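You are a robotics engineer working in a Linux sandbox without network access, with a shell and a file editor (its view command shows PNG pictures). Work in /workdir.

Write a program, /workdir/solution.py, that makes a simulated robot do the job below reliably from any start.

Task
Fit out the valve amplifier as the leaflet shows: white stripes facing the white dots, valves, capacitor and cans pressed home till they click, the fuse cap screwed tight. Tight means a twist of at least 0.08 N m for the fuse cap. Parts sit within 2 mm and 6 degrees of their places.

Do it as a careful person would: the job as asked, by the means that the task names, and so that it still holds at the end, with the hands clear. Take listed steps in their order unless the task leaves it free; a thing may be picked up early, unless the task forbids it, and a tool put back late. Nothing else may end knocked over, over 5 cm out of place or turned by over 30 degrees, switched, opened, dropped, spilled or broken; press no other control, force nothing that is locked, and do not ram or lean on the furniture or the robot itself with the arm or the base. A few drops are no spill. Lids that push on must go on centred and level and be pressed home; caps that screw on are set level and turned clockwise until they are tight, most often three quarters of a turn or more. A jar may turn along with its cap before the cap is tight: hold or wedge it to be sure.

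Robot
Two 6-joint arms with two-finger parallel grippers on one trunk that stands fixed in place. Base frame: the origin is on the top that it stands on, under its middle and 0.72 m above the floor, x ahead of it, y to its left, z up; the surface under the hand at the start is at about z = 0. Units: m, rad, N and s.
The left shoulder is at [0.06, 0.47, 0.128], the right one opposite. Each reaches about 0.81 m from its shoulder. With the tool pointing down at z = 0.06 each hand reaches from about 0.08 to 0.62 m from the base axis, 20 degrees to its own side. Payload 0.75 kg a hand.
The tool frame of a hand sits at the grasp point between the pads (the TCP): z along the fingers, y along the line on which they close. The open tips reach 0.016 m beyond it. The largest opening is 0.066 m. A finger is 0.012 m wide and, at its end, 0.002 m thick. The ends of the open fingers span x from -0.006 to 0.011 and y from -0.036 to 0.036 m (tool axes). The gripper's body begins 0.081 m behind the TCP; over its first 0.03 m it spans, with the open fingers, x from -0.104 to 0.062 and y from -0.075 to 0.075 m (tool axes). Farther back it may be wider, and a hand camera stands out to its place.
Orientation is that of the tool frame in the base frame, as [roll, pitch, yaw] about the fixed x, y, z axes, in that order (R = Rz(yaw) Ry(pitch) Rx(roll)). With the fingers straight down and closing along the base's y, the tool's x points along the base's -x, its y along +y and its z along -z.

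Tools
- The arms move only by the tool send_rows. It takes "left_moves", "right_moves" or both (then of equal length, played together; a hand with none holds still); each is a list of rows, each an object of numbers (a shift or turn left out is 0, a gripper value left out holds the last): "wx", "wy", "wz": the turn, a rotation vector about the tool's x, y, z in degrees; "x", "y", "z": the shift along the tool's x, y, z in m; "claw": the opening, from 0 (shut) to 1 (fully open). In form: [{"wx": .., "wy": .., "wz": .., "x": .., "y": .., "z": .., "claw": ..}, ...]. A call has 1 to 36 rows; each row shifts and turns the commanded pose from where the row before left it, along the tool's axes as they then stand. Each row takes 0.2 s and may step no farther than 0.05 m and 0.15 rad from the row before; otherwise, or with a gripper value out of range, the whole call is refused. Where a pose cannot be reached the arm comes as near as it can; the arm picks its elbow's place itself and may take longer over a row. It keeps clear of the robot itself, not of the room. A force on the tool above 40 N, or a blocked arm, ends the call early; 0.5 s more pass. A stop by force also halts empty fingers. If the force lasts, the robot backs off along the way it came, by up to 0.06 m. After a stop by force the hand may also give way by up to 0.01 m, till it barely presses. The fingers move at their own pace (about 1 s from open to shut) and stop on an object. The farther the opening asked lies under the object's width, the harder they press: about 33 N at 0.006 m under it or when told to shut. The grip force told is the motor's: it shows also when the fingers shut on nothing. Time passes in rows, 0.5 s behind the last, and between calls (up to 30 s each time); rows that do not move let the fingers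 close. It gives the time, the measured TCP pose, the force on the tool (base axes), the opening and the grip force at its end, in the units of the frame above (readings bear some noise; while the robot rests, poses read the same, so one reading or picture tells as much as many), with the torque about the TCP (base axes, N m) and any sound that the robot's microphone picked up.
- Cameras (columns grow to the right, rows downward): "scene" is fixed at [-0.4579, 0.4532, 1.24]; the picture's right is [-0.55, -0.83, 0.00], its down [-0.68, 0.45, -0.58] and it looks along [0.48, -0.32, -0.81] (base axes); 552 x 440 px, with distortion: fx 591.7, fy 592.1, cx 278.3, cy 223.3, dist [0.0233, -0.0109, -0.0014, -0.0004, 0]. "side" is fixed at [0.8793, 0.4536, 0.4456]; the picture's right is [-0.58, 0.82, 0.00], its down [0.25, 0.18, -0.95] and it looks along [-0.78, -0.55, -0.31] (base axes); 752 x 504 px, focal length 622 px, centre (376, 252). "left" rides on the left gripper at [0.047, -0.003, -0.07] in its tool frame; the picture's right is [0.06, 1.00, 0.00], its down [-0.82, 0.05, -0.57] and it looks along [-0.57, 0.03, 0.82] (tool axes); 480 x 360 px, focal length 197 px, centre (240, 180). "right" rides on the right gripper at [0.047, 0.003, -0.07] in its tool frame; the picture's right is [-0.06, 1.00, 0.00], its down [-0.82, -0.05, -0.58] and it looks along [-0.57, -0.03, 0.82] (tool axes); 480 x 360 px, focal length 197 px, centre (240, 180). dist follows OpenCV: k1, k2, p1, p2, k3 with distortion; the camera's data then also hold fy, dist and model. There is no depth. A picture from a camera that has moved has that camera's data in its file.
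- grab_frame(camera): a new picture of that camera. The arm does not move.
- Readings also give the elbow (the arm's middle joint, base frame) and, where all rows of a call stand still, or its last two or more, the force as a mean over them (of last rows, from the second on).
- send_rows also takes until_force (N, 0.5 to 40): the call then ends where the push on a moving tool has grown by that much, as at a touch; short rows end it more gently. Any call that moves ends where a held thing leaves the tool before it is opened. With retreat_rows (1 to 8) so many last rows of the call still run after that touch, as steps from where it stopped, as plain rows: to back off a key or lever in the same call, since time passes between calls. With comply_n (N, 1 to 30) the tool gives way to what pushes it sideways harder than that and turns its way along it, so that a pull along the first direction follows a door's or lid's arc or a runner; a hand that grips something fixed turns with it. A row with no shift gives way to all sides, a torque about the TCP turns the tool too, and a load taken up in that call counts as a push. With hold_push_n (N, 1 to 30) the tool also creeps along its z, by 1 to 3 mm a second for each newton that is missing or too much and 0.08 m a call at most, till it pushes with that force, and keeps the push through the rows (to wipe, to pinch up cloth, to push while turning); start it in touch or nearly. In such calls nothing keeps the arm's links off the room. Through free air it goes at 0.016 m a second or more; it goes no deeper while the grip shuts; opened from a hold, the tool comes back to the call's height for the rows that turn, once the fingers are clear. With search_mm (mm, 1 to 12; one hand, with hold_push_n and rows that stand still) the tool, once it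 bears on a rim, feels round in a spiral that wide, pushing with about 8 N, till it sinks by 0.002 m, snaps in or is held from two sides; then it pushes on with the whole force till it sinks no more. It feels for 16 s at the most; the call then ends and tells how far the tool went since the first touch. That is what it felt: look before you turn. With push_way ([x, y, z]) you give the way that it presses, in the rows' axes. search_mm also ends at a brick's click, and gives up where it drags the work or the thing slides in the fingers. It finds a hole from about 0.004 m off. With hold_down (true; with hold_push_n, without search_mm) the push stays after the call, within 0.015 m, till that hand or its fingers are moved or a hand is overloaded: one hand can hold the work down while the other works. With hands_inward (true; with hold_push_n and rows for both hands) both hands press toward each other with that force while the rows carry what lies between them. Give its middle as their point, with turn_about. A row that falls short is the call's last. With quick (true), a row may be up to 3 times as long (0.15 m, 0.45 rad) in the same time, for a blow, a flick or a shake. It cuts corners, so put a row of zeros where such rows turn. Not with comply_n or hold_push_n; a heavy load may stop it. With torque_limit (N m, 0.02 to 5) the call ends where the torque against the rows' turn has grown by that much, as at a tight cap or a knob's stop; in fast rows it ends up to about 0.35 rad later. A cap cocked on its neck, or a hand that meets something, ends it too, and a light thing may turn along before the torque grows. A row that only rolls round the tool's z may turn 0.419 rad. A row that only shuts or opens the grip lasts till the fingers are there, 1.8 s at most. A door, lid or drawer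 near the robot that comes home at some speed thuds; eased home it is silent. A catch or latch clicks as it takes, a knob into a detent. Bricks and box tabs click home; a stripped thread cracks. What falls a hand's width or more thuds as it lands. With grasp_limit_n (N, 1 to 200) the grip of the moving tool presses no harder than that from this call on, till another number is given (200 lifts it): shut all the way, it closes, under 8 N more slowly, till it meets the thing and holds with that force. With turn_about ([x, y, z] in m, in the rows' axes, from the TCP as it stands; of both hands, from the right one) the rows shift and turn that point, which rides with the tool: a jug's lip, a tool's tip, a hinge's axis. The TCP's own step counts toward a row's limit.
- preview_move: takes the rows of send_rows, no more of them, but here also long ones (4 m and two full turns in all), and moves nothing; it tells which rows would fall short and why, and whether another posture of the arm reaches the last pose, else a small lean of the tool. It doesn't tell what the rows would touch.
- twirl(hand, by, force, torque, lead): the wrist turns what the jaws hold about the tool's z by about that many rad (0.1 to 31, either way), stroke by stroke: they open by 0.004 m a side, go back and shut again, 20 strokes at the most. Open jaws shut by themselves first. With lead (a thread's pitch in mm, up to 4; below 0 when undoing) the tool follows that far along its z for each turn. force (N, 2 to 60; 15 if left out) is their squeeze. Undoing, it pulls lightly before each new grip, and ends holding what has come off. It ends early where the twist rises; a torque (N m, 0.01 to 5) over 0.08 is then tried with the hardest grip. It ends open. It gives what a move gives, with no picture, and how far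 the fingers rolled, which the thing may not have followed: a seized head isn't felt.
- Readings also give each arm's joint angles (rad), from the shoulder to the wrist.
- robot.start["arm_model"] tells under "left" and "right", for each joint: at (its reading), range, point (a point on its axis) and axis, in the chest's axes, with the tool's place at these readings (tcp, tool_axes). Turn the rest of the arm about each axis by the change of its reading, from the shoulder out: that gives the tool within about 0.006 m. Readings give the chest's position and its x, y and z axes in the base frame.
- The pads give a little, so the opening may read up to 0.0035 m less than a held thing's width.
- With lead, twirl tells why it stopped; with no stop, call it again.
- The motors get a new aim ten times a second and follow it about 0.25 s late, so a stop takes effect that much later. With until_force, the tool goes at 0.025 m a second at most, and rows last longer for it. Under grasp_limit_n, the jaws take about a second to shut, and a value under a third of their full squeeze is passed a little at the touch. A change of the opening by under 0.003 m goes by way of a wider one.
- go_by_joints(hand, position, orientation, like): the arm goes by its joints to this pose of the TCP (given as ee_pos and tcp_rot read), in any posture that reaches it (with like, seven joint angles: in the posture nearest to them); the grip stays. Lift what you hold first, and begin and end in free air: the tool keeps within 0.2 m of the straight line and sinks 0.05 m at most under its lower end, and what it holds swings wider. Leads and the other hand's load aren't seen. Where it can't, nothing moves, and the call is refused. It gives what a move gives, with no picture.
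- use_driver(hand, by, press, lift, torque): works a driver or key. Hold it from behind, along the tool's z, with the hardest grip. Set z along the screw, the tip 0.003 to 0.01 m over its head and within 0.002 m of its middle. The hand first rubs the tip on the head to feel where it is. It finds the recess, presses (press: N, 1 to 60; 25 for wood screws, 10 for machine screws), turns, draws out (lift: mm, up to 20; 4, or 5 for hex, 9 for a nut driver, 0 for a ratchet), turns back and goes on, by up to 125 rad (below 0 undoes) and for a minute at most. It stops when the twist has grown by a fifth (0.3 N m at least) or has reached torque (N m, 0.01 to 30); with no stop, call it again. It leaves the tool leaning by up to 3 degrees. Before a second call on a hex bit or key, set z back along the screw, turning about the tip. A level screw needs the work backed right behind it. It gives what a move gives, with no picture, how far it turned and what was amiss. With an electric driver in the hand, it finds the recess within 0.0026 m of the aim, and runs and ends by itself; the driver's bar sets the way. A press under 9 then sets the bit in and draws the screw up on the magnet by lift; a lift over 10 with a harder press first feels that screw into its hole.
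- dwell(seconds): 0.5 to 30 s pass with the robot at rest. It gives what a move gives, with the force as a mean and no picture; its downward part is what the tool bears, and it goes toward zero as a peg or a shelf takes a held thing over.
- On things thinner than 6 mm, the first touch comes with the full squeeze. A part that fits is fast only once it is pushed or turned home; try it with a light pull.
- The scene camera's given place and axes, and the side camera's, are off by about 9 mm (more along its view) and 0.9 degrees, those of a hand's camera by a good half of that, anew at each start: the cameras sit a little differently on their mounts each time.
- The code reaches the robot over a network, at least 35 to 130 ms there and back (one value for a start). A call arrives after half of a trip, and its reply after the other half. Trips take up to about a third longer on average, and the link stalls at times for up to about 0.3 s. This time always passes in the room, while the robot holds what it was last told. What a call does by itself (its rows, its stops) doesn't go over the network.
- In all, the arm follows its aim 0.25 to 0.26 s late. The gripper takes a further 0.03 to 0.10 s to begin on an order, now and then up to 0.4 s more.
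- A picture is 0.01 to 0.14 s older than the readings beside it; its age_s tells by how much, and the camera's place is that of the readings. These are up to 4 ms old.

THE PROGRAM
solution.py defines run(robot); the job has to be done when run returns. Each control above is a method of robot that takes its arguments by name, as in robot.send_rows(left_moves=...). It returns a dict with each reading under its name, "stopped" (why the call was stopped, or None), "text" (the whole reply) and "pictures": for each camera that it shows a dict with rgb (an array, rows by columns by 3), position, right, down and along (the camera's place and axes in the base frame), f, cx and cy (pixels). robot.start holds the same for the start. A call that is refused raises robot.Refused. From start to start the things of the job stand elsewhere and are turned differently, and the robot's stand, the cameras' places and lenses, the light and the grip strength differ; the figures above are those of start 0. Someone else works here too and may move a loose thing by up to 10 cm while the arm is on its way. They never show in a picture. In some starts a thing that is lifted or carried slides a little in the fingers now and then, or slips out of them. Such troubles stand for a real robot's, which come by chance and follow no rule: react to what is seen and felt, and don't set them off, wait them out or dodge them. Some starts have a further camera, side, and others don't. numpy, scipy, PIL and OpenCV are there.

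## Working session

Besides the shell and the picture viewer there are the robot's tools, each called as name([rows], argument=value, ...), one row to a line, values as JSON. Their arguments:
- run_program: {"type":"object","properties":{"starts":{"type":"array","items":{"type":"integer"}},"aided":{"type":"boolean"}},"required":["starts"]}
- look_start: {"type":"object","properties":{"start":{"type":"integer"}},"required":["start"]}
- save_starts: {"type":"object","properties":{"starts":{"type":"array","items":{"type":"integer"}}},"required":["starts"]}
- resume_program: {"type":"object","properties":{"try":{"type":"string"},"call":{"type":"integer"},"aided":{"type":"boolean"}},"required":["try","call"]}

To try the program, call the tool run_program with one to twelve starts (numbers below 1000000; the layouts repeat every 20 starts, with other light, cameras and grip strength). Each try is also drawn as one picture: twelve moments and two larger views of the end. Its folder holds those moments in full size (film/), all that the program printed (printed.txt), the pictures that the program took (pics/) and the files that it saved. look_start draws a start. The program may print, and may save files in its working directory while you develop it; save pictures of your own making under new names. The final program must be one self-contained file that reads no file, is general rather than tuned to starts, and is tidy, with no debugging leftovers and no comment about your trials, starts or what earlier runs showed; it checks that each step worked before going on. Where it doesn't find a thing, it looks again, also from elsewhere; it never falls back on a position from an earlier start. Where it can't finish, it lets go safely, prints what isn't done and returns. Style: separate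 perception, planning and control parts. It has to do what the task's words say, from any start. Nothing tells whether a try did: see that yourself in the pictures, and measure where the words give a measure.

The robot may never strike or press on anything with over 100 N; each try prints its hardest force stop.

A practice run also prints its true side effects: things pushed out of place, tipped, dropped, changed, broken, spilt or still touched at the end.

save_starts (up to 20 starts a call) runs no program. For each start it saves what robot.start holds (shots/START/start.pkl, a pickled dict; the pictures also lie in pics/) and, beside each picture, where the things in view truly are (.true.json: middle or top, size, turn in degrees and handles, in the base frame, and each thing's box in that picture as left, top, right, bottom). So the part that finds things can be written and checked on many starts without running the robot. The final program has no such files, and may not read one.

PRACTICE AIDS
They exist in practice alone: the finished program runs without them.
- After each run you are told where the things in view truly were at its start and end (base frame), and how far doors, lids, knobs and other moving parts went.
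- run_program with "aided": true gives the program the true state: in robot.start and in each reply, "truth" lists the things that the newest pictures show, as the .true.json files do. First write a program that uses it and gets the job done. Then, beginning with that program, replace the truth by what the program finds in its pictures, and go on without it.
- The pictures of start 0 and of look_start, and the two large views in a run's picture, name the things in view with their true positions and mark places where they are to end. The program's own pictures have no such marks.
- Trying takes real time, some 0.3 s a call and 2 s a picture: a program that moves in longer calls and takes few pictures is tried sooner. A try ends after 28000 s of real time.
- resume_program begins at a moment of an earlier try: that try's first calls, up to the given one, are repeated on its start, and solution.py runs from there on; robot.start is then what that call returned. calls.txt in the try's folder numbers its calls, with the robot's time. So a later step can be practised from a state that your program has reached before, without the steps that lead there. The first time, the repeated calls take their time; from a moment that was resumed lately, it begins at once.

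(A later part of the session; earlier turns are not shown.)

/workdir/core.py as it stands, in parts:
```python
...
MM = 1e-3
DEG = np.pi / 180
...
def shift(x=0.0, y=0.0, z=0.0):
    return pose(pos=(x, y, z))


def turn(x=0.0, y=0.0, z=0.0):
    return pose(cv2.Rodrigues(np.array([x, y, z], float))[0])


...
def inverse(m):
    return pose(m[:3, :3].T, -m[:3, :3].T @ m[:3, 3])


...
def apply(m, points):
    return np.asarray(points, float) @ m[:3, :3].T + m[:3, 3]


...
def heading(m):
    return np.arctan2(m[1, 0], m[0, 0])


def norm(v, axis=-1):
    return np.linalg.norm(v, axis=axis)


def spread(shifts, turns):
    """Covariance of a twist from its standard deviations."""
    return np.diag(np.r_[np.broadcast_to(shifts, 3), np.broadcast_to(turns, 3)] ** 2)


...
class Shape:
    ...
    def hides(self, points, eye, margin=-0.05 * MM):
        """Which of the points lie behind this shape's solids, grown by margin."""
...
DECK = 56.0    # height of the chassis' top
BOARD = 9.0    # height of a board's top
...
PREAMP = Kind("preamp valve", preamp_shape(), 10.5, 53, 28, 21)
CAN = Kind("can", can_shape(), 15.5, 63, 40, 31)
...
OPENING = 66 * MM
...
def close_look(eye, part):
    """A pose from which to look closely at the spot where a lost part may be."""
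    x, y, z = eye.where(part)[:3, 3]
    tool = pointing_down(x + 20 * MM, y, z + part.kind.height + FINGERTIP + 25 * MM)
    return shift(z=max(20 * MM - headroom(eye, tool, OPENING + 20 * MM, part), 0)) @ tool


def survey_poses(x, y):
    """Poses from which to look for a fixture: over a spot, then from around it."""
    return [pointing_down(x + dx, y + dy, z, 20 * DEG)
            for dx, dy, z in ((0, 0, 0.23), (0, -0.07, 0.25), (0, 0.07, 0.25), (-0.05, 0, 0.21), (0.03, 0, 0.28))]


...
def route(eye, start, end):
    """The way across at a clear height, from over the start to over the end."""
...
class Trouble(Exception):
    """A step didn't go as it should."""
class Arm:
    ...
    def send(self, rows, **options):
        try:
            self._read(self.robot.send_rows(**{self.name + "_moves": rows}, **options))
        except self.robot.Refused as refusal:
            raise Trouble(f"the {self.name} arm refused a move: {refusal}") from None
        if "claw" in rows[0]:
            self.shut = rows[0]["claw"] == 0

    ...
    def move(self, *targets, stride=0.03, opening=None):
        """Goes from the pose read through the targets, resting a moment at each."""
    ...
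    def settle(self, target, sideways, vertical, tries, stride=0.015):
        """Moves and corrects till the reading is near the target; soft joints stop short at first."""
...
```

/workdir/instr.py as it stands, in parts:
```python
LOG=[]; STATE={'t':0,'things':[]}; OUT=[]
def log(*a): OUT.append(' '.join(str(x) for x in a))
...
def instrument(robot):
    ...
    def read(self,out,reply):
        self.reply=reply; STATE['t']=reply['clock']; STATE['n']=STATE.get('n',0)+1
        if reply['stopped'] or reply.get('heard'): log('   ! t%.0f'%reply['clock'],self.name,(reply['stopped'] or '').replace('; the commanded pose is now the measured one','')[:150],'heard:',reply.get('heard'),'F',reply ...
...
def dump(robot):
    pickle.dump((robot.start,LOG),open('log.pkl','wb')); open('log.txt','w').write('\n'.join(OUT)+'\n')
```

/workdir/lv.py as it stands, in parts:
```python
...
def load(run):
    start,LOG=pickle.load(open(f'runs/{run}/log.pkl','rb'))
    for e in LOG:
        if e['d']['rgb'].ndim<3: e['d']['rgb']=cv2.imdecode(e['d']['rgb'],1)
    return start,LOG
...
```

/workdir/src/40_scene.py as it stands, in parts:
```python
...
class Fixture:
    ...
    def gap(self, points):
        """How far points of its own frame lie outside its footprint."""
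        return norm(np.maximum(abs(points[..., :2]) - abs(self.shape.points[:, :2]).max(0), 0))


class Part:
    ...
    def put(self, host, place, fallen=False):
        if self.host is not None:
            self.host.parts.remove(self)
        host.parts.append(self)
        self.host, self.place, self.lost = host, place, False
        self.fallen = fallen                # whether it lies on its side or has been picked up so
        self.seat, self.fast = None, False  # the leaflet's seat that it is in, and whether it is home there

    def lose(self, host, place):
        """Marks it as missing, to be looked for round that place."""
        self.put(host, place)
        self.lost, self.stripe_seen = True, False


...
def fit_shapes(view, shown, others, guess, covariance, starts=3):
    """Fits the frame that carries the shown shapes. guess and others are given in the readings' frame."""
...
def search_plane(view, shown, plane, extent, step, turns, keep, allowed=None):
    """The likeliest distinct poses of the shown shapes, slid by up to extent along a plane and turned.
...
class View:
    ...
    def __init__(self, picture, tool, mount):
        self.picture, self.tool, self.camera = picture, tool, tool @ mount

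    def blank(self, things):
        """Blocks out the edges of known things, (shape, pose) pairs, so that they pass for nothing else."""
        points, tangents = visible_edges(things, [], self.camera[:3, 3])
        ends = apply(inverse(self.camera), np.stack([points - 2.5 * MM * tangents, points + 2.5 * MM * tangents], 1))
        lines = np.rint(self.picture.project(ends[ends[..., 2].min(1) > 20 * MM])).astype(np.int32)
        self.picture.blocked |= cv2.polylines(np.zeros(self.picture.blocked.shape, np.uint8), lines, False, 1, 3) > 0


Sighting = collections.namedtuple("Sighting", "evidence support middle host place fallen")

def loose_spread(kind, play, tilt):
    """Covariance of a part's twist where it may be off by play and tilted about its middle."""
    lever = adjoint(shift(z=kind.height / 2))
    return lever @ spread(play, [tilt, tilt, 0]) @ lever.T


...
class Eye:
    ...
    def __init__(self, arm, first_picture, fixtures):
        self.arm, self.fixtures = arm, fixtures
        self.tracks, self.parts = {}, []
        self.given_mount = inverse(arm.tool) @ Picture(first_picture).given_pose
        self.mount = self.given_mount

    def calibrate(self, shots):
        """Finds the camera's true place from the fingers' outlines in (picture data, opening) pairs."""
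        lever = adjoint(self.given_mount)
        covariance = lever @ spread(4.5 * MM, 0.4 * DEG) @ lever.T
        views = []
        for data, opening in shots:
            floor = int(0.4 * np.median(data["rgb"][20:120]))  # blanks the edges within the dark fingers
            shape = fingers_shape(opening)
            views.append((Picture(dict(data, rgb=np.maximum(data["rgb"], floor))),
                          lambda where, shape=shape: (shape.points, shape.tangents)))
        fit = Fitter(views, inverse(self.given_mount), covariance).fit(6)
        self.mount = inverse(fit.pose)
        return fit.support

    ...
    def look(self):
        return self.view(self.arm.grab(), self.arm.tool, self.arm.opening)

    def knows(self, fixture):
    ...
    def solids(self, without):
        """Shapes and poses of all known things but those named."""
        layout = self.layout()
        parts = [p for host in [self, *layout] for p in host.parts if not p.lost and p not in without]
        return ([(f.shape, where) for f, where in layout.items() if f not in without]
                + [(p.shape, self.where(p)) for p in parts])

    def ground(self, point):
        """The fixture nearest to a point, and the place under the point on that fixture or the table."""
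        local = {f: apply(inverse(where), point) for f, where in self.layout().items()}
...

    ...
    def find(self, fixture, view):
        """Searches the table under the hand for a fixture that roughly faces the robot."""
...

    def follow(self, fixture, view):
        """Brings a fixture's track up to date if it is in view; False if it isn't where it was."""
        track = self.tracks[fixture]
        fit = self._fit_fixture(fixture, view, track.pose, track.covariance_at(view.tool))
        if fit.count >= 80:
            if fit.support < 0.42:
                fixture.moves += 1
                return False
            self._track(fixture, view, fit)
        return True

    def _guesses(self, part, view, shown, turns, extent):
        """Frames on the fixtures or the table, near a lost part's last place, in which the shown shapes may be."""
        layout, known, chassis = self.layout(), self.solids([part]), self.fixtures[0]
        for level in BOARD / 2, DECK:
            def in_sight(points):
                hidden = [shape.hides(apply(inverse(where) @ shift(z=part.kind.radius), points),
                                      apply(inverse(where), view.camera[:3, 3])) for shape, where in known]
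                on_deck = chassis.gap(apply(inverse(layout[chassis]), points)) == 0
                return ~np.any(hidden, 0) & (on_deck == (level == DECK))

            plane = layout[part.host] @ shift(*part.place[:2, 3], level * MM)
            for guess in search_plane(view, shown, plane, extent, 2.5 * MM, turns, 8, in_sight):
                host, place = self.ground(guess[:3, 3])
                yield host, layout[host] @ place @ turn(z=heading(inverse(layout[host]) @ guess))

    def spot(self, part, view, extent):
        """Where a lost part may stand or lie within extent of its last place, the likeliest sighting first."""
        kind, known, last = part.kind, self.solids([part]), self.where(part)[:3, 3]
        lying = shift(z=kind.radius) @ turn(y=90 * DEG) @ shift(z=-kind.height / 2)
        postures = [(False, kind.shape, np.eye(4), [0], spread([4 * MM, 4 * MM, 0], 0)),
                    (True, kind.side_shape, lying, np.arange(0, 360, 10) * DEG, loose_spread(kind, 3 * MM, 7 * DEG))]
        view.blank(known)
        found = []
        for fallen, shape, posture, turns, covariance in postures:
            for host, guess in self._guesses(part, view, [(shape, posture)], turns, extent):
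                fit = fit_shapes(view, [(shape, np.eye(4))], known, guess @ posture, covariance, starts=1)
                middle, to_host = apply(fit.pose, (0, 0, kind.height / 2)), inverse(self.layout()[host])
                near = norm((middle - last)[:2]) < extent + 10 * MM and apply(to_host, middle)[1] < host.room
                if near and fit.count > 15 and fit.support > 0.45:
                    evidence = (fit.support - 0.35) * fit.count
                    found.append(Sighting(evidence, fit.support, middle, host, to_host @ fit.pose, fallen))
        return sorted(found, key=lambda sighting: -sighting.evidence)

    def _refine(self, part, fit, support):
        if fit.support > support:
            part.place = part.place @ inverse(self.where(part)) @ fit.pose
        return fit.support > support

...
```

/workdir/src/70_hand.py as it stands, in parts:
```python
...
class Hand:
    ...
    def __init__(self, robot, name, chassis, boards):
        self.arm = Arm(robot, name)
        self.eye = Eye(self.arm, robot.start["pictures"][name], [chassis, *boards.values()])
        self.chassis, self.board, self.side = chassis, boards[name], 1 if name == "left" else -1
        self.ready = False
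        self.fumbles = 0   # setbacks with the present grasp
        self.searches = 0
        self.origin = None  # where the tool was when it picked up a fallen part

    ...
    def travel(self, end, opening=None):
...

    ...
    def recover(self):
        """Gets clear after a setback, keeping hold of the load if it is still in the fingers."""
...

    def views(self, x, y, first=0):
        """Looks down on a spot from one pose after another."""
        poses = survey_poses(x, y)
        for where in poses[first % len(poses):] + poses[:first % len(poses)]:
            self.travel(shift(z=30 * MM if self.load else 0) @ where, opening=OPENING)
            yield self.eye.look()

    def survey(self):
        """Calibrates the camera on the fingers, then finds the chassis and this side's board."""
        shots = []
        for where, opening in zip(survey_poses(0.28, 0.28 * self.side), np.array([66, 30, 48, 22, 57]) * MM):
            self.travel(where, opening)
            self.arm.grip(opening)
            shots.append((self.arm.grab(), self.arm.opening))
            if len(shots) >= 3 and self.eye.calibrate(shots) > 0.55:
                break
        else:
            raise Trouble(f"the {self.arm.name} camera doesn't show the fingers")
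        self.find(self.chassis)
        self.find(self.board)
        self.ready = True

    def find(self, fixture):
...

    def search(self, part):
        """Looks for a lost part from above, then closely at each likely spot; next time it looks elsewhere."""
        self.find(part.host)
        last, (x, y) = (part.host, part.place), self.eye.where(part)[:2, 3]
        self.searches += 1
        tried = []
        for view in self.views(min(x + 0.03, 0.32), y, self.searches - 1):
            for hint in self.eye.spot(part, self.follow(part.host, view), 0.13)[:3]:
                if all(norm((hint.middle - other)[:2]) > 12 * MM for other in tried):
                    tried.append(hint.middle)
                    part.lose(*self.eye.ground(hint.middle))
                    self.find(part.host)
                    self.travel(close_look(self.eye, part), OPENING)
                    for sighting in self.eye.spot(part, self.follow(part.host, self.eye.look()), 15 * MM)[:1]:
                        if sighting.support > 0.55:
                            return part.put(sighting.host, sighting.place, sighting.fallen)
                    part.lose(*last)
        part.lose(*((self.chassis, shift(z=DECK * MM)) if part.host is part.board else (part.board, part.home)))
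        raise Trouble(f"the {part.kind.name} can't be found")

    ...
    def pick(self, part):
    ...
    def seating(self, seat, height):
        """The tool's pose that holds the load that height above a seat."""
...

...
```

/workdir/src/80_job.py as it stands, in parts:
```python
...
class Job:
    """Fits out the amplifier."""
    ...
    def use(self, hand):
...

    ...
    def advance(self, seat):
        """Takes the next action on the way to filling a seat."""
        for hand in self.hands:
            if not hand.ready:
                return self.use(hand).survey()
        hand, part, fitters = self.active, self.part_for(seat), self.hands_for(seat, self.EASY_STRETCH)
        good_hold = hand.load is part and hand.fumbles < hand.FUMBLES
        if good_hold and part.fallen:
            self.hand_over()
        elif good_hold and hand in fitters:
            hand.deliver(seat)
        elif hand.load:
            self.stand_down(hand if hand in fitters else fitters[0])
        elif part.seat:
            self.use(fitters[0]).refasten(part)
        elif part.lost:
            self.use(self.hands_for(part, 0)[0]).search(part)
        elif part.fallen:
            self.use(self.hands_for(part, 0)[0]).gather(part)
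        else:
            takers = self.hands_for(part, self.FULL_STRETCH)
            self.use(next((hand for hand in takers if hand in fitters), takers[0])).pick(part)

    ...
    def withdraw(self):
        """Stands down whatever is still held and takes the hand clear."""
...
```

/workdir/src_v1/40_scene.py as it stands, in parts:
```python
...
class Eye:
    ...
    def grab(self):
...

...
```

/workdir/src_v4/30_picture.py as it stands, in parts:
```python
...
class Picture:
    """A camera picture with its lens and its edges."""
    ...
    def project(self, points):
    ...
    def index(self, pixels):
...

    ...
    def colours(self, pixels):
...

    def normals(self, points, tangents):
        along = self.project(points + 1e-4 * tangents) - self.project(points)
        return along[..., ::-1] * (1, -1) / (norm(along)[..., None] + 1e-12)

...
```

View /workdir/v/a.png

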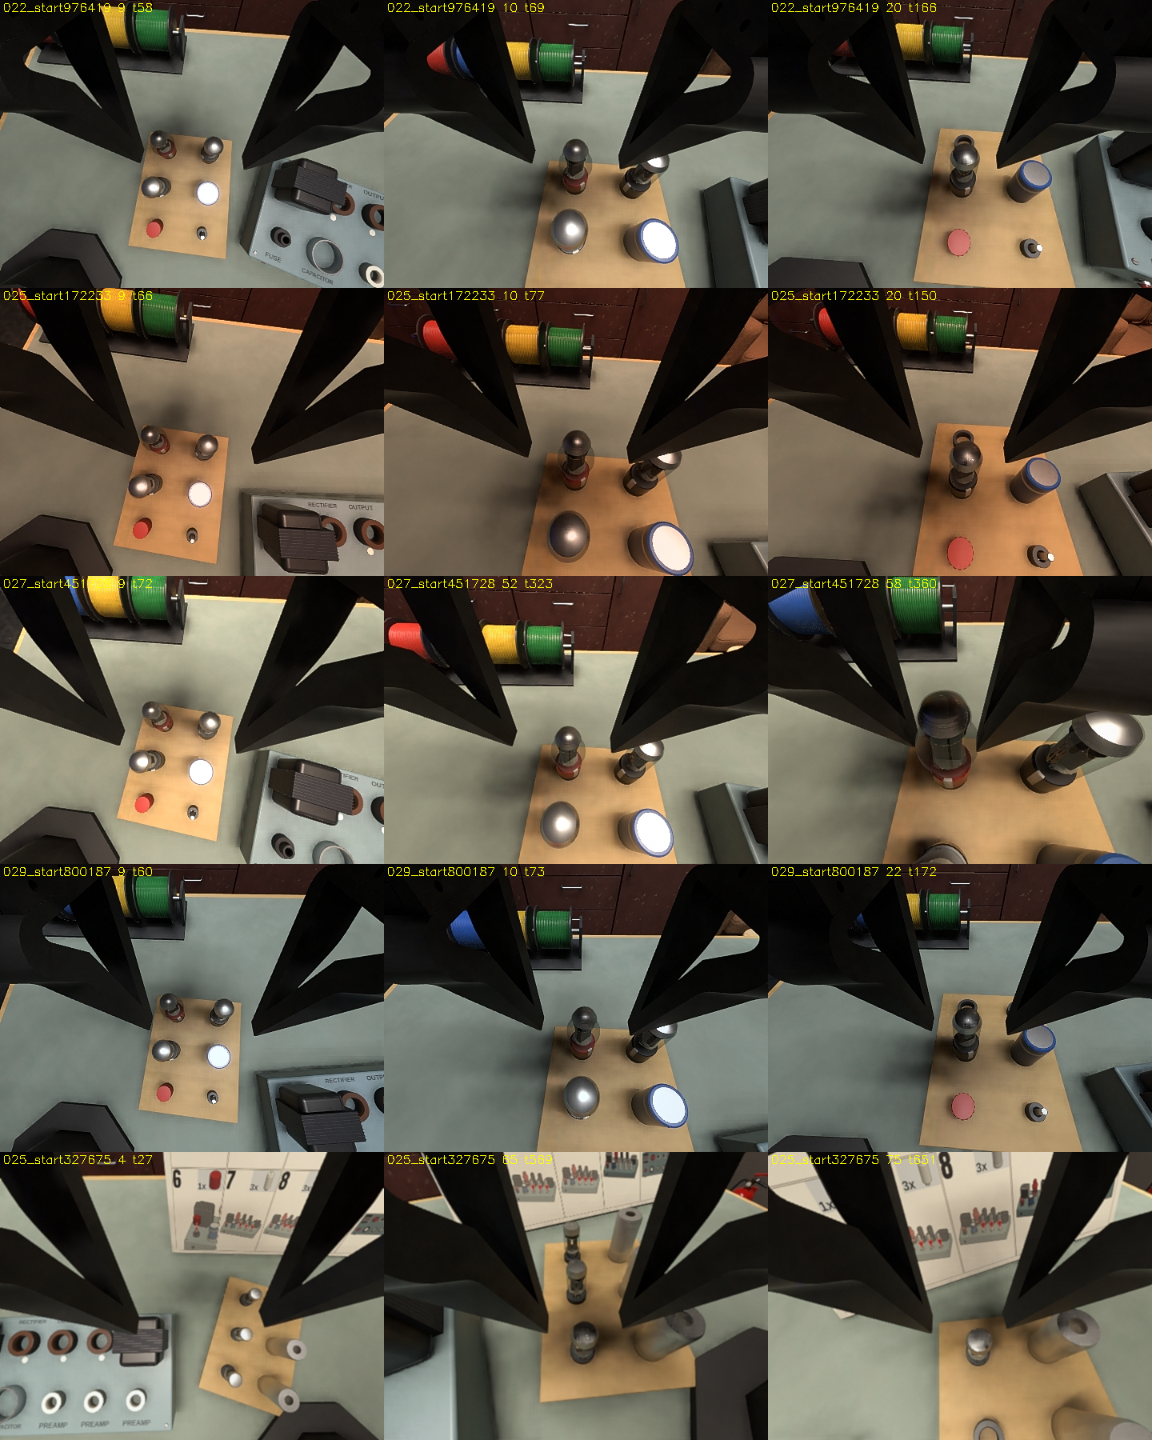

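```bash
cd /workdir && cp -r src src_v5a && python3 - <<'E'
import re
def sub(path,a,b):
    s=open(path).read(); assert s.count(a)==1,(path,a,s.count(a)); open(path,'w').write(s.replace(a,b))
P='src/30_picture.py'
sub(P,'''    def normals(self, points, tangents):''','''    def changes(self, earlier):
        """The pixels round which it differs from an earlier picture taken from about the same place."""
        greys = [cv2.equalizeHist(cv2.cvtColor(p.rgb, cv2.COLOR_RGB2GRAY)) for p in (self, earlier)]
        flow = cv2.calcOpticalFlowFarneback(*greys, None, 0.5, 3, 61, 3, 5, 1.1, 0)
        now = np.log(self.smooth + 15)
        then = np.log(earlier.colours(np.dstack(np.mgrid[:self.height, :self.width][::-1]) + flow) + 15)
        then += cv2.GaussianBlur(np.clip(now - then, -0.3, 0.3), (0, 0), 15)  # light and soft shadows
        excess = np.maximum(now - cv2.dilate(then, None), cv2.erode(then, None) - now).max(2)
        return cv2.dilate(excess, None, iterations=2) > 0.15

    def normals(self, points, tangents):''')
S='src/40_scene.py'
sub(S,'''        self.picture, self.tool, self.camera = picture, tool, tool @ mount
''','''        self.picture, self.tool, self.camera = picture, tool, tool @ mount
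        self.changed = np.ones(picture.blocked.shape, bool)  # where something new may show

    def novel(self, points):
        return self.changed[self.picture.index(self.picture.project(apply(inverse(self.camera), points)))]
''')
sub(S,'''Sighting = collections''','''Shot = collections.namedtuple("Shot", "data tool opening")
Sighting = collections''')
sub(S,'''        self.tracks, self.parts = {}, []
''','''        self.tracks, self.parts = {}, []
        self.shots = []
''')
sub(S,'''"""Finds the camera's true place from the fingers' outlines in (picture data, opening) pairs."""''','''"""Finds the camera's true place from the fingers' outlines in some shots."""''')
sub(S,'''for data, opening in shots:''','''for data, _, opening in shots:''')
sub(S,'''        return self.view(self.arm.grab(), self.arm.tool, self.arm.opening)
''','''        self.shots.append(Shot(self.arm.grab(), self.arm.tool, self.arm.opening))
        return self.view(*self.shots[-1])
''')
s=open(S).read()
a=s.index('    def _guesses('); b=s.index('    def _refine(self, part')
s=s[:a]+'''    def _guesses(self, part, view, shown, turns, extent):
        """Frames on the fixtures or the table, near a lost part's last place, in which the shown shapes may be."""
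        layout, known, chassis = self.layout(), self.solids([part]), self.fixtures[0]
        top = shift(z=2 * part.kind.radius if len(turns) > 1 else part.kind.height)
        for level in BOARD / 2, DECK:
            def likely(points):
                hidden = [shape.hides(apply(inverse(where) @ top, points), apply(inverse(where), view.camera[:3, 3]))
                          for shape, where in known]
                on_deck = chassis.gap(apply(inverse(layout[chassis]), points)) == 0
                return ~np.any(hidden, 0) & (on_deck == (level == DECK)) & view.novel(apply(top, points))

            plane = layout[part.host] @ shift(*part.place[:2, 3], level * MM)
            for guess in search_plane(view, shown, plane, extent, 2.5 * MM, turns, 8, likely):
                host, place = self.ground(guess[:3, 3])
                yield host, layout[host] @ place @ turn(z=heading(inverse(layout[host]) @ guess))

    def spot(self, part, view, extent):
        """Where a lost part may stand or lie within extent of its last place, the likeliest sighting first."""
        kind, known, last = part.kind, self.solids([part]), self.where(part)[:3, 3]
        lying = shift(z=kind.radius) @ turn(y=90 * DEG) @ shift(z=-kind.height / 2)
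        postures = [(False, kind.shape, np.eye(4), [0], spread([4 * MM, 4 * MM, 0], 0)),
                    (True, kind.side_shape, lying, np.arange(0, 360, 10) * DEG, loose_spread(kind, 3 * MM, 7 * DEG))]
        view.blank(known)
        found = []
        for fallen, shape, posture, turns, covariance in postures:
            for host, guess in self._guesses(part, view, [(shape, posture)], turns, extent):
                fit = fit_shapes(view, [(shape, np.eye(4))], known, guess @ posture, covariance, starts=1)
                axis = apply(fit.pose, np.outer(np.linspace(0, kind.height, 9), (0, 0, 1)))
                middle, to_host = axis[4], inverse(self.layout()[host])
                near = norm((middle - last)[:2]) < extent + 10 * MM and apply(to_host, middle)[1] < host.room
                if near and fit.count > 15 and fit.support > 0.45:
                    evidence = (fit.support - 0.35) * fit.count * view.novel(axis).mean()
                    found.append(Sighting(evidence, fit.support, middle, host, to_host @ fit.pose, fallen))
        return sorted(found, key=lambda sighting: -sighting.evidence)

'''+s[b:]
open(S,'w').write(s)

H='src/70_hand.py'
sub(H,'''        shots = []
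        for where, opening in zip(''','''        album = []
        for where, opening in zip(''')
sub(H,'''            shots.append((self.arm.grab(), self.arm.opening))
            if len(shots) >= 3 and self.eye.calibrate(shots) > 0.55:''','''            self.eye.look()
            album.append(self.eye.shot)
            if len(album) >= 3 and self.eye.calibrate(album) > 0.55:''')
sub(H,'''        self.find(self.chassis)
        self.find(self.board)
        self.ready = True
''','''        for fixture in self.chassis, self.board:
            self.find(fixture)
            album.append(self.eye.shot)
        self.album = album
''')
sub(H,'''        self.ready = False
''','''        self.album = []    # shots of the survey, to tell later what has changed
''')
sub(S,'''        self.shots = []
''','''        self.shot = None  # the latest
''')
sub(S,'''        self.shots.append(Shot(self.arm.grab(), self.arm.tool, self.arm.opening))
        return self.view(*self.shots[-1])
''','''        self.shot = Shot(self.arm.grab(), self.arm.tool, self.arm.opening)
        return self.view(*self.shot)
''')
sub('src/80_job.py','if not hand.ready:','if not hand.album:')
s=open(H).read()
a=s.index('    def search('); b=s.index('    def follow(')
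s=s[:a]+'''    def hints(self, part):
        """Spots where a lost part may be: its place on the board, then what is new in the survey's views."""
        last = self.eye.where(part)[:3, 3]
        if part.host is part.board:
            yield (self.eye.layout()[part.board] @ part.home)[:3, 3]
        for shot in sorted(self.album, key=lambda shot: norm(shot.tool[:3, 3] - last - (30 * MM, 0, 0))):
            self.travel(shot.tool, shot.opening)
            self.arm.settle(shot.tool, 2 * MM, 3 * MM, 3)
            view = self.follow(part.host, self.eye.look())
            view.changed = view.picture.changes(Picture(shot.data))
            yield from [sighting.middle for sighting in self.eye.spot(part, view, 0.22)[:2] if sighting.evidence > 5]

    def search(self, part):
        """Looks closely at each spot where a lost part may be; next time it looks elsewhere."""
        self.find(part.host)
        last, tried = (part.host, part.place), []
        for hint in self.hints(part):
            if all(norm((hint - other)[:2]) > 8 * MM for other in tried):
                tried.append(hint)
                part.lose(*self.eye.ground(hint))
                self.find(part.host)
                self.travel(close_look(self.eye, part), OPENING)
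                for sighting in self.eye.spot(part, self.follow(part.host, self.eye.look()), 10 * MM)[:1]:
                    if sighting.support > 0.55:
                        return part.put(sighting.host, sighting.place, sighting.fallen)
                part.lose(*last)
        part.lose(*((self.chassis, shift(z=DECK * MM)) if part.host is part.board else (part.board, part.home)))
        raise Trouble(f"the {part.kind.name} can't be found")

'''+s[b:]
s=s.replace('''        self.searches = 0
''','')
s=s.replace('''    def views(self, x, y, first=0):
        """Looks down on a spot from one pose after another."""
        poses = survey_poses(x, y)
        for where in poses[first % len(poses):] + poses[:first % len(poses)]:
''','''    def views(self, x, y):
        """Looks down on a spot from one pose after another."""
        for where in survey_poses(x, y):
''')
open(H,'w').write(s)
E
cat > dr5.py <<'E'
def run(robot):
    instrument(robot)
    try:
        job=Job(robot); rng=np.random.default_rng(int(abs(robot.start['left_ee_pos'][0])*1e4))
        for h in job.hands: job.use(h).survey()
        right,left=job.hands; P=job.parts
        r=[p for p in P if p.kind is PREAMP]; c=[p for p in P if p.kind is CAN]
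        order=[(left,P[0]),(left,P[1]),(left,P[3]),(left,P[4]),(left,P[5]),(right,r[0]),(right,c[0])]
        for hand,p in order:
            job.use(hand)
            try:
                hand.pick(p)
                seat=[s for s in job.seats if s.kind is p.kind][0]
                a,b=route(hand.eye,hand.arm.tool,hand.seating(seat,0.04))[:2]
                u=max(rng.uniform(-0.3,0.8),0); b=shift(*(b-a)[:3,3]*u)@a
                hand.arm.move(a,b); at=hand.arm.tool[:3,3].copy(); foot=hand.eye.where(p)[:3,3]
                hand.arm.send([{'claw':(p.kind.width+6*MM)/OPENING}]); p.lose(*hand.eye.ground(at))
                log('DROP',p.kind.name,np.round(foot,3),round(u,2))
                hand.recover()
                for shot in sorted(hand.album,key=lambda shot: norm(shot.tool[:3,3]-at-(0.03,0,0)))[:2]:
                    hand.travel(shot.tool,shot.opening); hand.arm.settle(shot.tool,2*MM,3*MM,3); view=hand.eye.look()
                    for f in hand.chassis,hand.board: hand.eye.follow(f,view)
                    old=[k for k,e in enumerate(LOG) if e['d'].get('age_s')==shot.data.get('age_s') and np.allclose(e['d']['position'],shot.data['position'])][0]
                    LOG[-1].update(old=old,drop=p.kind.name,last=foot,layout={f.name:w for f,w in hand.eye.layout().items()},standing=[(q.kind.name,q.host.name,q.place) for q in P if not q.lost],tool=view.tool)
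                log('HEARD',hand.arm.sounds); hand.arm.sounds.clear()
            except Trouble as t:
                print(p.kind.name,t); hand.recover()
                if hand.load: job.withdraw()
        job.withdraw()
    finally:
        robot.grab_frame(camera='scene'); dump(robot)
E
./build.sh instr.py dr5.py; cat ly1.py
```

```text
import sys,glob,copy
from dr3 import *
from sp import world
SIDE={k:k.shape for k in KINDS.values()}
SIDE[RECTIFIER]=rectifier_shape().wall([(46,10.2),(79,10.2)]).wall([(1,10.2),(11,10.2)])
SIDE[OUTPUT]=output_shape().wall([(46,10.2),(76,10.2)]).wall([(1,10.2),(11,10.2)]).wall([(36,15),(78,15)],step=5)
def lie(kind): return shift(z=kind.radius)@turn(y=90*DEG)@shift(z=-kind.height/2)
def search2(view,shown,plane,extent,step,turns,keep,allowed):
    picture, to_camera = view.picture, inverse(view.camera) @ plane
    eye = inverse(to_camera)[:3, 3]
    grid = lambda ticks: np.array([(x, y, 0.0) for x in ticks for y in ticks])
    offsets, tiles = grid((np.arange(16) - 7.5) * step), int(np.ceil(extent / (16 * step) - 0.5))
    blur = 2 + step * picture.focal[0] / norm(eye)
    found = []
    for centre in grid(np.arange(-tiles, tiles + 1) * 16 * step):
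        places=(centre+offsets); places=places[allowed(apply(plane,places))]
        if not len(places): continue
        for angle in turns:
            points, tangents = visible_edges(shown, [], apply(turn(z=-angle),eye - centre))
            n = 1 + len(points) // 130
            where = to_camera @ flat(*centre[:2], angle)
            seen = apply(where, points[::n])
            normals = picture.normals(seen, tangents[::n] @ where[:3, :3].T)
            seen = seen + ((places-centre) @ to_camera[:3, :3].T)[:, None]
            pixels = picture.project(seen)
            merit = ((picture.closeness(pixels, normals, blur) - 0.25) * picture.shows(pixels)).mean(1)
            found.append((merit.max(), *places[merit.argmax()][:2], angle))
    best = []
    for m, x, y, angle in sorted(found, reverse=True):
        if len(best) < keep and all(np.hypot(x - a, y - b) > 5 * step or np.cos(angle-c)<0.7 for a, b, c in best):
            best.append((x, y, angle))
    return [plane @ flat(*place) for place in best]
def blank(eye,view):
    pts,_=visible_edges(eye.solids([]),[],view.camera[:3,3]); px=view.picture.project(apply(inverse(view.camera),pts))
    m=np.zeros(view.picture.blocked.shape,np.uint8); m[view.picture.index(px)]=1
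    view.picture.blocked|=cv2.dilate(m,cv2.getStructuringElement(cv2.MORPH_ELLIPSE,(5,5)))>0
def spot(eye,part,view):
    layout,kind,last=eye.layout(),part.kind,eye.where(part)
    table=layout[part.host]@shift(*part.place[:2,3]); others=eye.solids([part]); cam=view.camera[:3,3]
    blank(eye,view); found=[]
    for level in BOARD/2,DECK:
        ch=eye.fixtures[0]
        def allowed(p):
            p=p+(0,0,kind.radius); ok=np.ones(len(p),bool)
            for s,w in others: ok&=~s.hides(apply(inverse(w),p),apply(inverse(w),cam))
            q=apply(inverse(layout[ch]),p)
            return ok&((abs(q[:,:2])<(0.158,0.078)).all(1)==(level==DECK))
        for lying in 0,1:
            shape,posture,turns=(SIDE[kind],lie(kind),np.arange(0,360,10)*DEG) if lying else (kind.shape,np.eye(4),[0.0])
            for g in search2(view,[(shape,posture)],table@shift(z=level*MM),0.13,2.5*MM,turns,8,allowed):
                host,place=eye.ground(g[:3,3]); g=layout[host]@place@turn(z=heading(inverse(layout[host])@g))@posture
                if lying:
                    lever=adjoint(shift(z=kind.height/2)); cov=lever@spread([3*MM,3*MM,3*MM],[5*DEG,8*DEG,0])@lever.T
                else: cov=spread([4*MM,4*MM,0],0)
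                f=fit_shapes(view,[(shape,np.eye(4))],others,g,cov,1)
                if f.count>15: found.append(((f.support-0.35)*f.count,f.support,f.count,lying,f.pose))
    return sorted(found,key=lambda x:-x[0])
def cases():
    for run in sorted(glob.glob('runs/030*')):
        start,LOG=load(run[5:]); gone=[]
        for k,e in enumerate(LOG):
            if 'drop' not in e: continue
            M,ts=truths(LOG,k); v=view_of(e); kind=KINDS[e['drop']]
            eye,ch,b=world(e); F={f.name:f for f in eye.fixtures}
            for f in eye.fixtures: f.parts=[]; f.pose=e['layout'][f.name]
            for n,h,p in e['standing']:
                q=Part(KINDS[n],F[h],(0,0,0)); q.place=p
            part=Part(kind,ch,(0,0,0)); part.lose(*eye.ground(e['last']))
            known=[eye.where(q)[:2,3] for f in eye.fixtures for q in f.parts if not q.lost]
            cs=[(apply(M,t['centre']),t['tilt']) for t in ts if NAMES[t['name']] is kind]
            cs=[c for c in cs if min(norm(c[0][:2]-q) for q in known)>0.012] if known else cs
            yield run[14:],k,v,eye,part,cs
if __name__=='__main__':
    for i,(run,k,v,eye,part,cs) in enumerate(cases()):
        if i%2!=int(sys.argv[1]): continue
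        kind=part.kind; t=time.time()
        vis=[c for c in cs if v.picture.shows(v.picture.project(apply(inverse(v.camera),c[0])))]
        R=spot(eye,part,v)
        good=[any(norm((apply(r[4],(0,0,kind.height/2))-c[0])[:2])<0.012 and r[3]==(c[1]>30) for c in cs) for r in R]
        fmt=lambda r:'%s%4.1f %.2f/%3d'%('SL'[r[3]],*r[:3])
        print('%2s %2d %-12s tilts %-9s'%(run,k,kind.name,[c[1] for c in vis]),'rank',good.index(True) if any(good) else '-',fmt(R[good.index(True)]) if any(good) else ' '*14,'| false',fmt(R[good.index(False)]),'%.0fs'%(time.time()-t))
```

run_program(starts=[3,6,12,17], aided=true)

```text
start 3: the program ran to its end; ended at 308 s after 164 calls; force stops 1, the hardest at 57 N; side effects: none; picture: runs/033_start3/film.png
truly, at the start (base frame, m): amplifier chassis middle [0.172, -0.006, 0.058], turned -81.0 degrees; ceramic fuse middle [0.177, 0.256, 0.025], turned -94.0 degrees; rectifier valve middle [0.319, 0.325, 0.059], turned -54.0 degrees; output valve middle [0.313, 0.245, 0.056], turned -149.0 degrees; output valve middle [0.251, 0.33, 0.056], turned -69.0 degrees; smoothing capacitor middle [0.245, 0.25, 0.038], turned -94.0 degrees; fuse cap middle [0.183, 0.335, 0.022], turned -94.0 degrees; preamp valve middle [0.194, -0.236, 0.037], turned -90.0 degrees; preamp valve middle [0.26, -0.236, 0.037], turned -90.0 degrees; preamp valve middle [0.326, -0.236, 0.037], turned -90.0 degrees; screening can middle [0.194, -0.304, 0.041], turned -90.0 degrees; screening can middle [0.26, -0.304, 0.041], turned -90.0 degrees; screening can middle [0.326, -0.304, 0.041], turned -90.0 degrees; small valve board middle [0.26, -0.27, 0.009], turned -90.0 degrees; large valve board middle [0.248, 0.29,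 0.012], turned -94.0 degrees; head cover middle [0.515, -0.04, -0.118], turned -90.0 degrees
truly, at the end (base frame, m): amplifier chassis middle [0.172, -0.006, 0.058], turned -81.0 degrees; ceramic fuse middle [0.159, 0.221, 0.025], turned -94.0 degrees; rectifier valve middle [0.317, 0.327, 0.059], turned -55.0 degrees; output valve middle [0.292, 0.193, 0.022], turned 145.0 degrees; output valve middle [0.25, 0.331, 0.056], turned -69.0 degrees; smoothing capacitor middle [0.18, 0.289, 0.038], turned -90.0 degrees; fuse cap middle [0.182, 0.336, 0.022], turned -94.0 degrees; preamp valve middle [0.486, -0.082, 0.011], turned -154.0 degrees; preamp valve middle [0.26, -0.237, 0.037], turned -90.0 degrees; preamp valve middle [0.325, -0.236, 0.037], turned -90.0 degrees; screening can middle [0.174, -0.112, 0.091], turned -89.0 degrees; screening can middle [0.26, -0.305, 0.041], turned -90.0 degrees; screening can middle [0.326, -0.304, 0.041], turned -90.0 degrees; small valve board middle [0.26, -0.271, 0.009], turned -90.0 degrees; large valve board middle [0.247, 0.291, 0.012], turned -94.0 degrees; amplifier leaflet middle [0.504, -0.467, 0.133], turned -94.0 degrees
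capacitor the capacitor isn't where it was
fuse cap stopped in row 3 (left hand): the force on the tool passed its limit at 57 N (the readings are from after the stop); the commanded pose is now the measured one

start 6: the program ran to its end; ended at 336 s after 185 calls; force stops 1, the hardest at 47 N; side effects: va pre0 broken; picture: runs/033_start6/film.png
truly, at the start (base frame, m): amplifier chassis middle [0.256, 0.002, 0.058], turned -81.0 degrees; ceramic fuse middle [0.181, 0.242, 0.025], turned -87.0 degrees; rectifier valve middle [0.312, 0.329, 0.059], turned -47.0 degrees; output valve middle [0.317, 0.249, 0.056], turned -142.0 degrees; output valve middle [0.244, 0.325, 0.056], turned -62.0 degrees; smoothing capacitor middle [0.249, 0.246, 0.038], turned -87.0 degrees; fuse cap middle [0.176, 0.322, 0.022], turned -87.0 degrees; preamp valve middle [0.194, -0.236, 0.037], turned -90.0 degrees; preamp valve middle [0.26, -0.236, 0.037], turned -90.0 degrees; preamp valve middle [0.326, -0.236, 0.037], turned -90.0 degrees; screening can middle [0.194, -0.304, 0.041], turned -90.0 degrees; screening can middle [0.26, -0.304, 0.041], turned -90.0 degrees; screening can middle [0.326, -0.304, 0.041], turned -90.0 degrees; small valve board middle [0.26, -0.27, 0.009], turned -90.0 degrees; large valve board middle [0.247, 0.285, 0.012], turned -87.0 degrees; amplifier leaflet middle [0.487, -0.461, 0.133], turned -88.0 degrees
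truly, at the end (base frame, m): amplifier chassis middle [0.256, 0.002, 0.058], turned -81.0 degrees; ceramic fuse middle [0.207, 0.182, 0.003], turned -72.0 degrees; rectifier valve middle [0.31, 0.331, 0.059], turned -48.0 degrees; output valve middle [0.366, 0.147, 0.016], turned -81.0 degrees; output valve middle [0.243, 0.328, 0.056], turned -63.0 degrees; smoothing capacitor middle [0.194, 0.272, 0.026], turned -150.0 degrees; fuse cap middle [0.174, 0.323, 0.022], turned -87.0 degrees; preamp valve middle [4.118, 10.893, -60.72], turned 70.0 degrees; preamp valve middle [0.259, -0.237, 0.037], turned -89.0 degrees; preamp valve middle [0.325, -0.237, 0.037], turned -89.0 degrees; screening can middle [-0.086, -0.454, 0.016], turned 20.0 degrees; screening can middle [0.26, -0.305, 0.041], turned -89.0 degrees; screening can middle [0.326, -0.304, 0.041], turned -89.0 degrees; small valve board middle [0.259, -0.271, 0.009], turned -89.0 degrees; large valve board middle [0.245, 0.287, 0.012], turned -87.0 degrees; amplifier leaflet middle [0.487, -0.461, 0.133], turned -88.0 degrees
fuse cap stopped in row 3 (left hand): the force on the tool passed its limit at 47 N (the readings are from after the stop); the commanded pose is now the measured one

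start 12: the program ran to its end; ended at 292 s after 157 calls; force stops 0; side effects: none; picture: runs/033_start12/film.png
truly, at the start (base frame, m): amplifier chassis middle [0.228, 0.01, 0.058], turned -89.0 degrees; ceramic fuse middle [0.197, 0.243, 0.025], turned -93.0 degrees; rectifier valve middle [0.337, 0.315, 0.059], turned -53.0 degrees; output valve middle [0.333, 0.235, 0.056], turned -148.0 degrees; output valve middle [0.27, 0.319, 0.056], turned -68.0 degrees; smoothing capacitor middle [0.265, 0.239, 0.038], turned -93.0 degrees; fuse cap middle [0.202, 0.323, 0.022], turned -93.0 degrees; preamp valve middle [0.201, -0.246, 0.037], turned -96.0 degrees; preamp valve middle [0.266, -0.253, 0.037], turned -96.0 degrees; preamp valve middle [0.332, -0.26, 0.037], turned -96.0 degrees; screening can middle [0.194, -0.314, 0.041], turned -96.0 degrees; screening can middle [0.259, -0.321, 0.041], turned -96.0 degrees; screening can middle [0.325, -0.328, 0.041], turned -96.0 degrees; small valve board middle [0.263, -0.287, 0.009], turned -96.0 degrees; large valve board middle [0.267, 0.279, 0.012], turned -93.0 degrees; amplifier leaflet middle [0.532, -0.437, 0.133], turned -88.0 degrees
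truly, at the end (base frame, m): amplifier chassis middle [0.228, 0.01, 0.058], turned -89.0 degrees; ceramic fuse middle [0.182, 0.248, 0.022], turned -108.0 degrees; rectifier valve middle [0.3, 0.244, 0.027], turned -17.0 degrees; output valve middle [0.338, 0.163, 0.019], turned 58.0 degrees; output valve middle [0.269, 0.32, 0.056], turned -68.0 degrees; smoothing capacitor middle [0.227, 0.299, 0.027], turned 68.0 degrees; fuse cap middle [0.2, 0.337, 0.022], turned -79.0 degrees; preamp valve middle [0.258, -0.198, 0.016], turned 168.0 degrees; preamp valve middle [0.266, -0.253, 0.037], turned -96.0 degrees; preamp valve middle [0.332, -0.26, 0.037], turned -96.0 degrees; screening can middle [0.282, -0.184, 0.02], turned 13.0 degrees; screening can middle [0.259, -0.321, 0.041], turned -96.0 degrees; screening can middle [0.325, -0.328, 0.041], turned -96.0 degrees; small valve board middle [0.263, -0.287, 0.009], turned -96.0 degrees; large valve board middle [0.266, 0.28, 0.012], turned -93.0 degrees; amplifier leaflet middle [0.532, -0.437, 0.133], turned -88.0 degrees
output valve the output valve isn't where it was
fuse cap the fuse cap isn't where it was

start 17: the program ran to its end; ended at 314 s after 167 calls; force stops 1, the hardest at 61 N; side effects: none; picture: runs/033_start17/film.png
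truly, at the start (base frame, m): amplifier chassis middle [0.17, 0.004, 0.058], turned -80.0 degrees; ceramic fuse middle [0.192, 0.24, 0.025], turned -90.0 degrees; rectifier valve middle [0.328, 0.32, 0.059], turned -50.0 degrees; output valve middle [0.328, 0.24, 0.056], turned -145.0 degrees; output valve middle [0.26, 0.32, 0.056], turned -65.0 degrees; smoothing capacitor middle [0.26, 0.24, 0.038], turned -90.0 degrees; fuse cap middle [0.192, 0.32, 0.022], turned -90.0 degrees; preamp valve middle [0.202, -0.241, 0.037], turned -88.0 degrees; preamp valve middle [0.267, -0.238, 0.037], turned -88.0 degrees; preamp valve middle [0.333, -0.236, 0.037], turned -88.0 degrees; screening can middle [0.204, -0.309, 0.041], turned -88.0 degrees; screening can middle [0.27, -0.306, 0.041], turned -88.0 degrees; screening can middle [0.336, -0.304, 0.041], turned -88.0 degrees; large valve board middle [0.26, 0.28, 0.012], turned -90.0 degrees; small valve board middle [0.269, -0.272, 0.009], turned -88.0 degrees; amplifier leaflet middle [0.499, -0.424, 0.133], turned -89.0 degrees
truly, at the end (base frame, m): amplifier chassis middle [0.17, 0.004, 0.058], turned -80.0 degrees; ceramic fuse middle [0.135, 0.157, 0.072], turned -93.0 degrees; rectifier valve middle [0.252, 0.151, 0.019], turned 12.0 degrees; output valve middle [0.431, 0.105, 0.016], turned -34.0 degrees; output valve middle [0.258, 0.321, 0.056], turned -65.0 degrees; smoothing capacitor middle [0.259, 0.241, 0.038], turned -89.0 degrees; fuse cap middle [0.182, 0.302, 0.022], turned -91.0 degrees; preamp valve middle [0.234, -0.313, 0.02], turned -157.0 degrees; preamp valve middle [0.267, -0.239, 0.037], turned -87.0 degrees; preamp valve middle [0.332, -0.236, 0.037], turned -87.0 degrees; screening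 can middle [0.203, -0.311, 0.041], turned -87.0 degrees; screening can middle [0.27, -0.307, 0.041], turned -88.0 degrees; screening can middle [0.336, -0.304, 0.041], turned -87.0 degrees; small valve board middle [0.268, -0.273, 0.009], turned -87.0 degrees; large valve board middle [0.258, 0.281, 0.012], turned -89.0 degrees; amplifier leaflet middle [0.499, -0.424, 0.133], turned -89.0 degrees
capacitor stopped in row 2 (left hand): the force on the tool passed its limit at 61 N (the readings are from after the stop); the commanded pose is now the measured one
```

```bash
cd /workdir && cat > cm.py <<'E'
import sys,glob
from lv import *
ims=[]
for run in sys.argv[1].split(','):
    start,LOG=load(run)
    for k,e in enumerate(LOG):
        if 'old' not in e: continue
        a,b=Picture(e['d']),Picture(LOG[e['old']]['d']); m=a.changes(b)
        im=a.rgb[...,::-1].copy(); cs,_=cv2.findContours(m.astype(np.uint8),cv2.RETR_LIST,cv2.CHAIN_APPROX_NONE); cv2.drawContours(im,cs,-1,(255,0,255),1)
        im=im[::-1,::-1].copy(); cv2.putText(im,'%s %d/%d %s'%(run[9:],k,e['old'],e['drop']),(3,14),0,0.5,(0,255,255),1); ims.append(im)
ims=ims[int(sys.argv[2]):][:12]
while len(ims)%3: ims.append(ims[0]*0)
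cv2.imwrite('v/a.png',np.vstack([np.hstack(ims[i:i+3]) for i in range(0,len(ims),3)]))
E
python3 cm.py 033_start6 0
```

```text
(no output)
```

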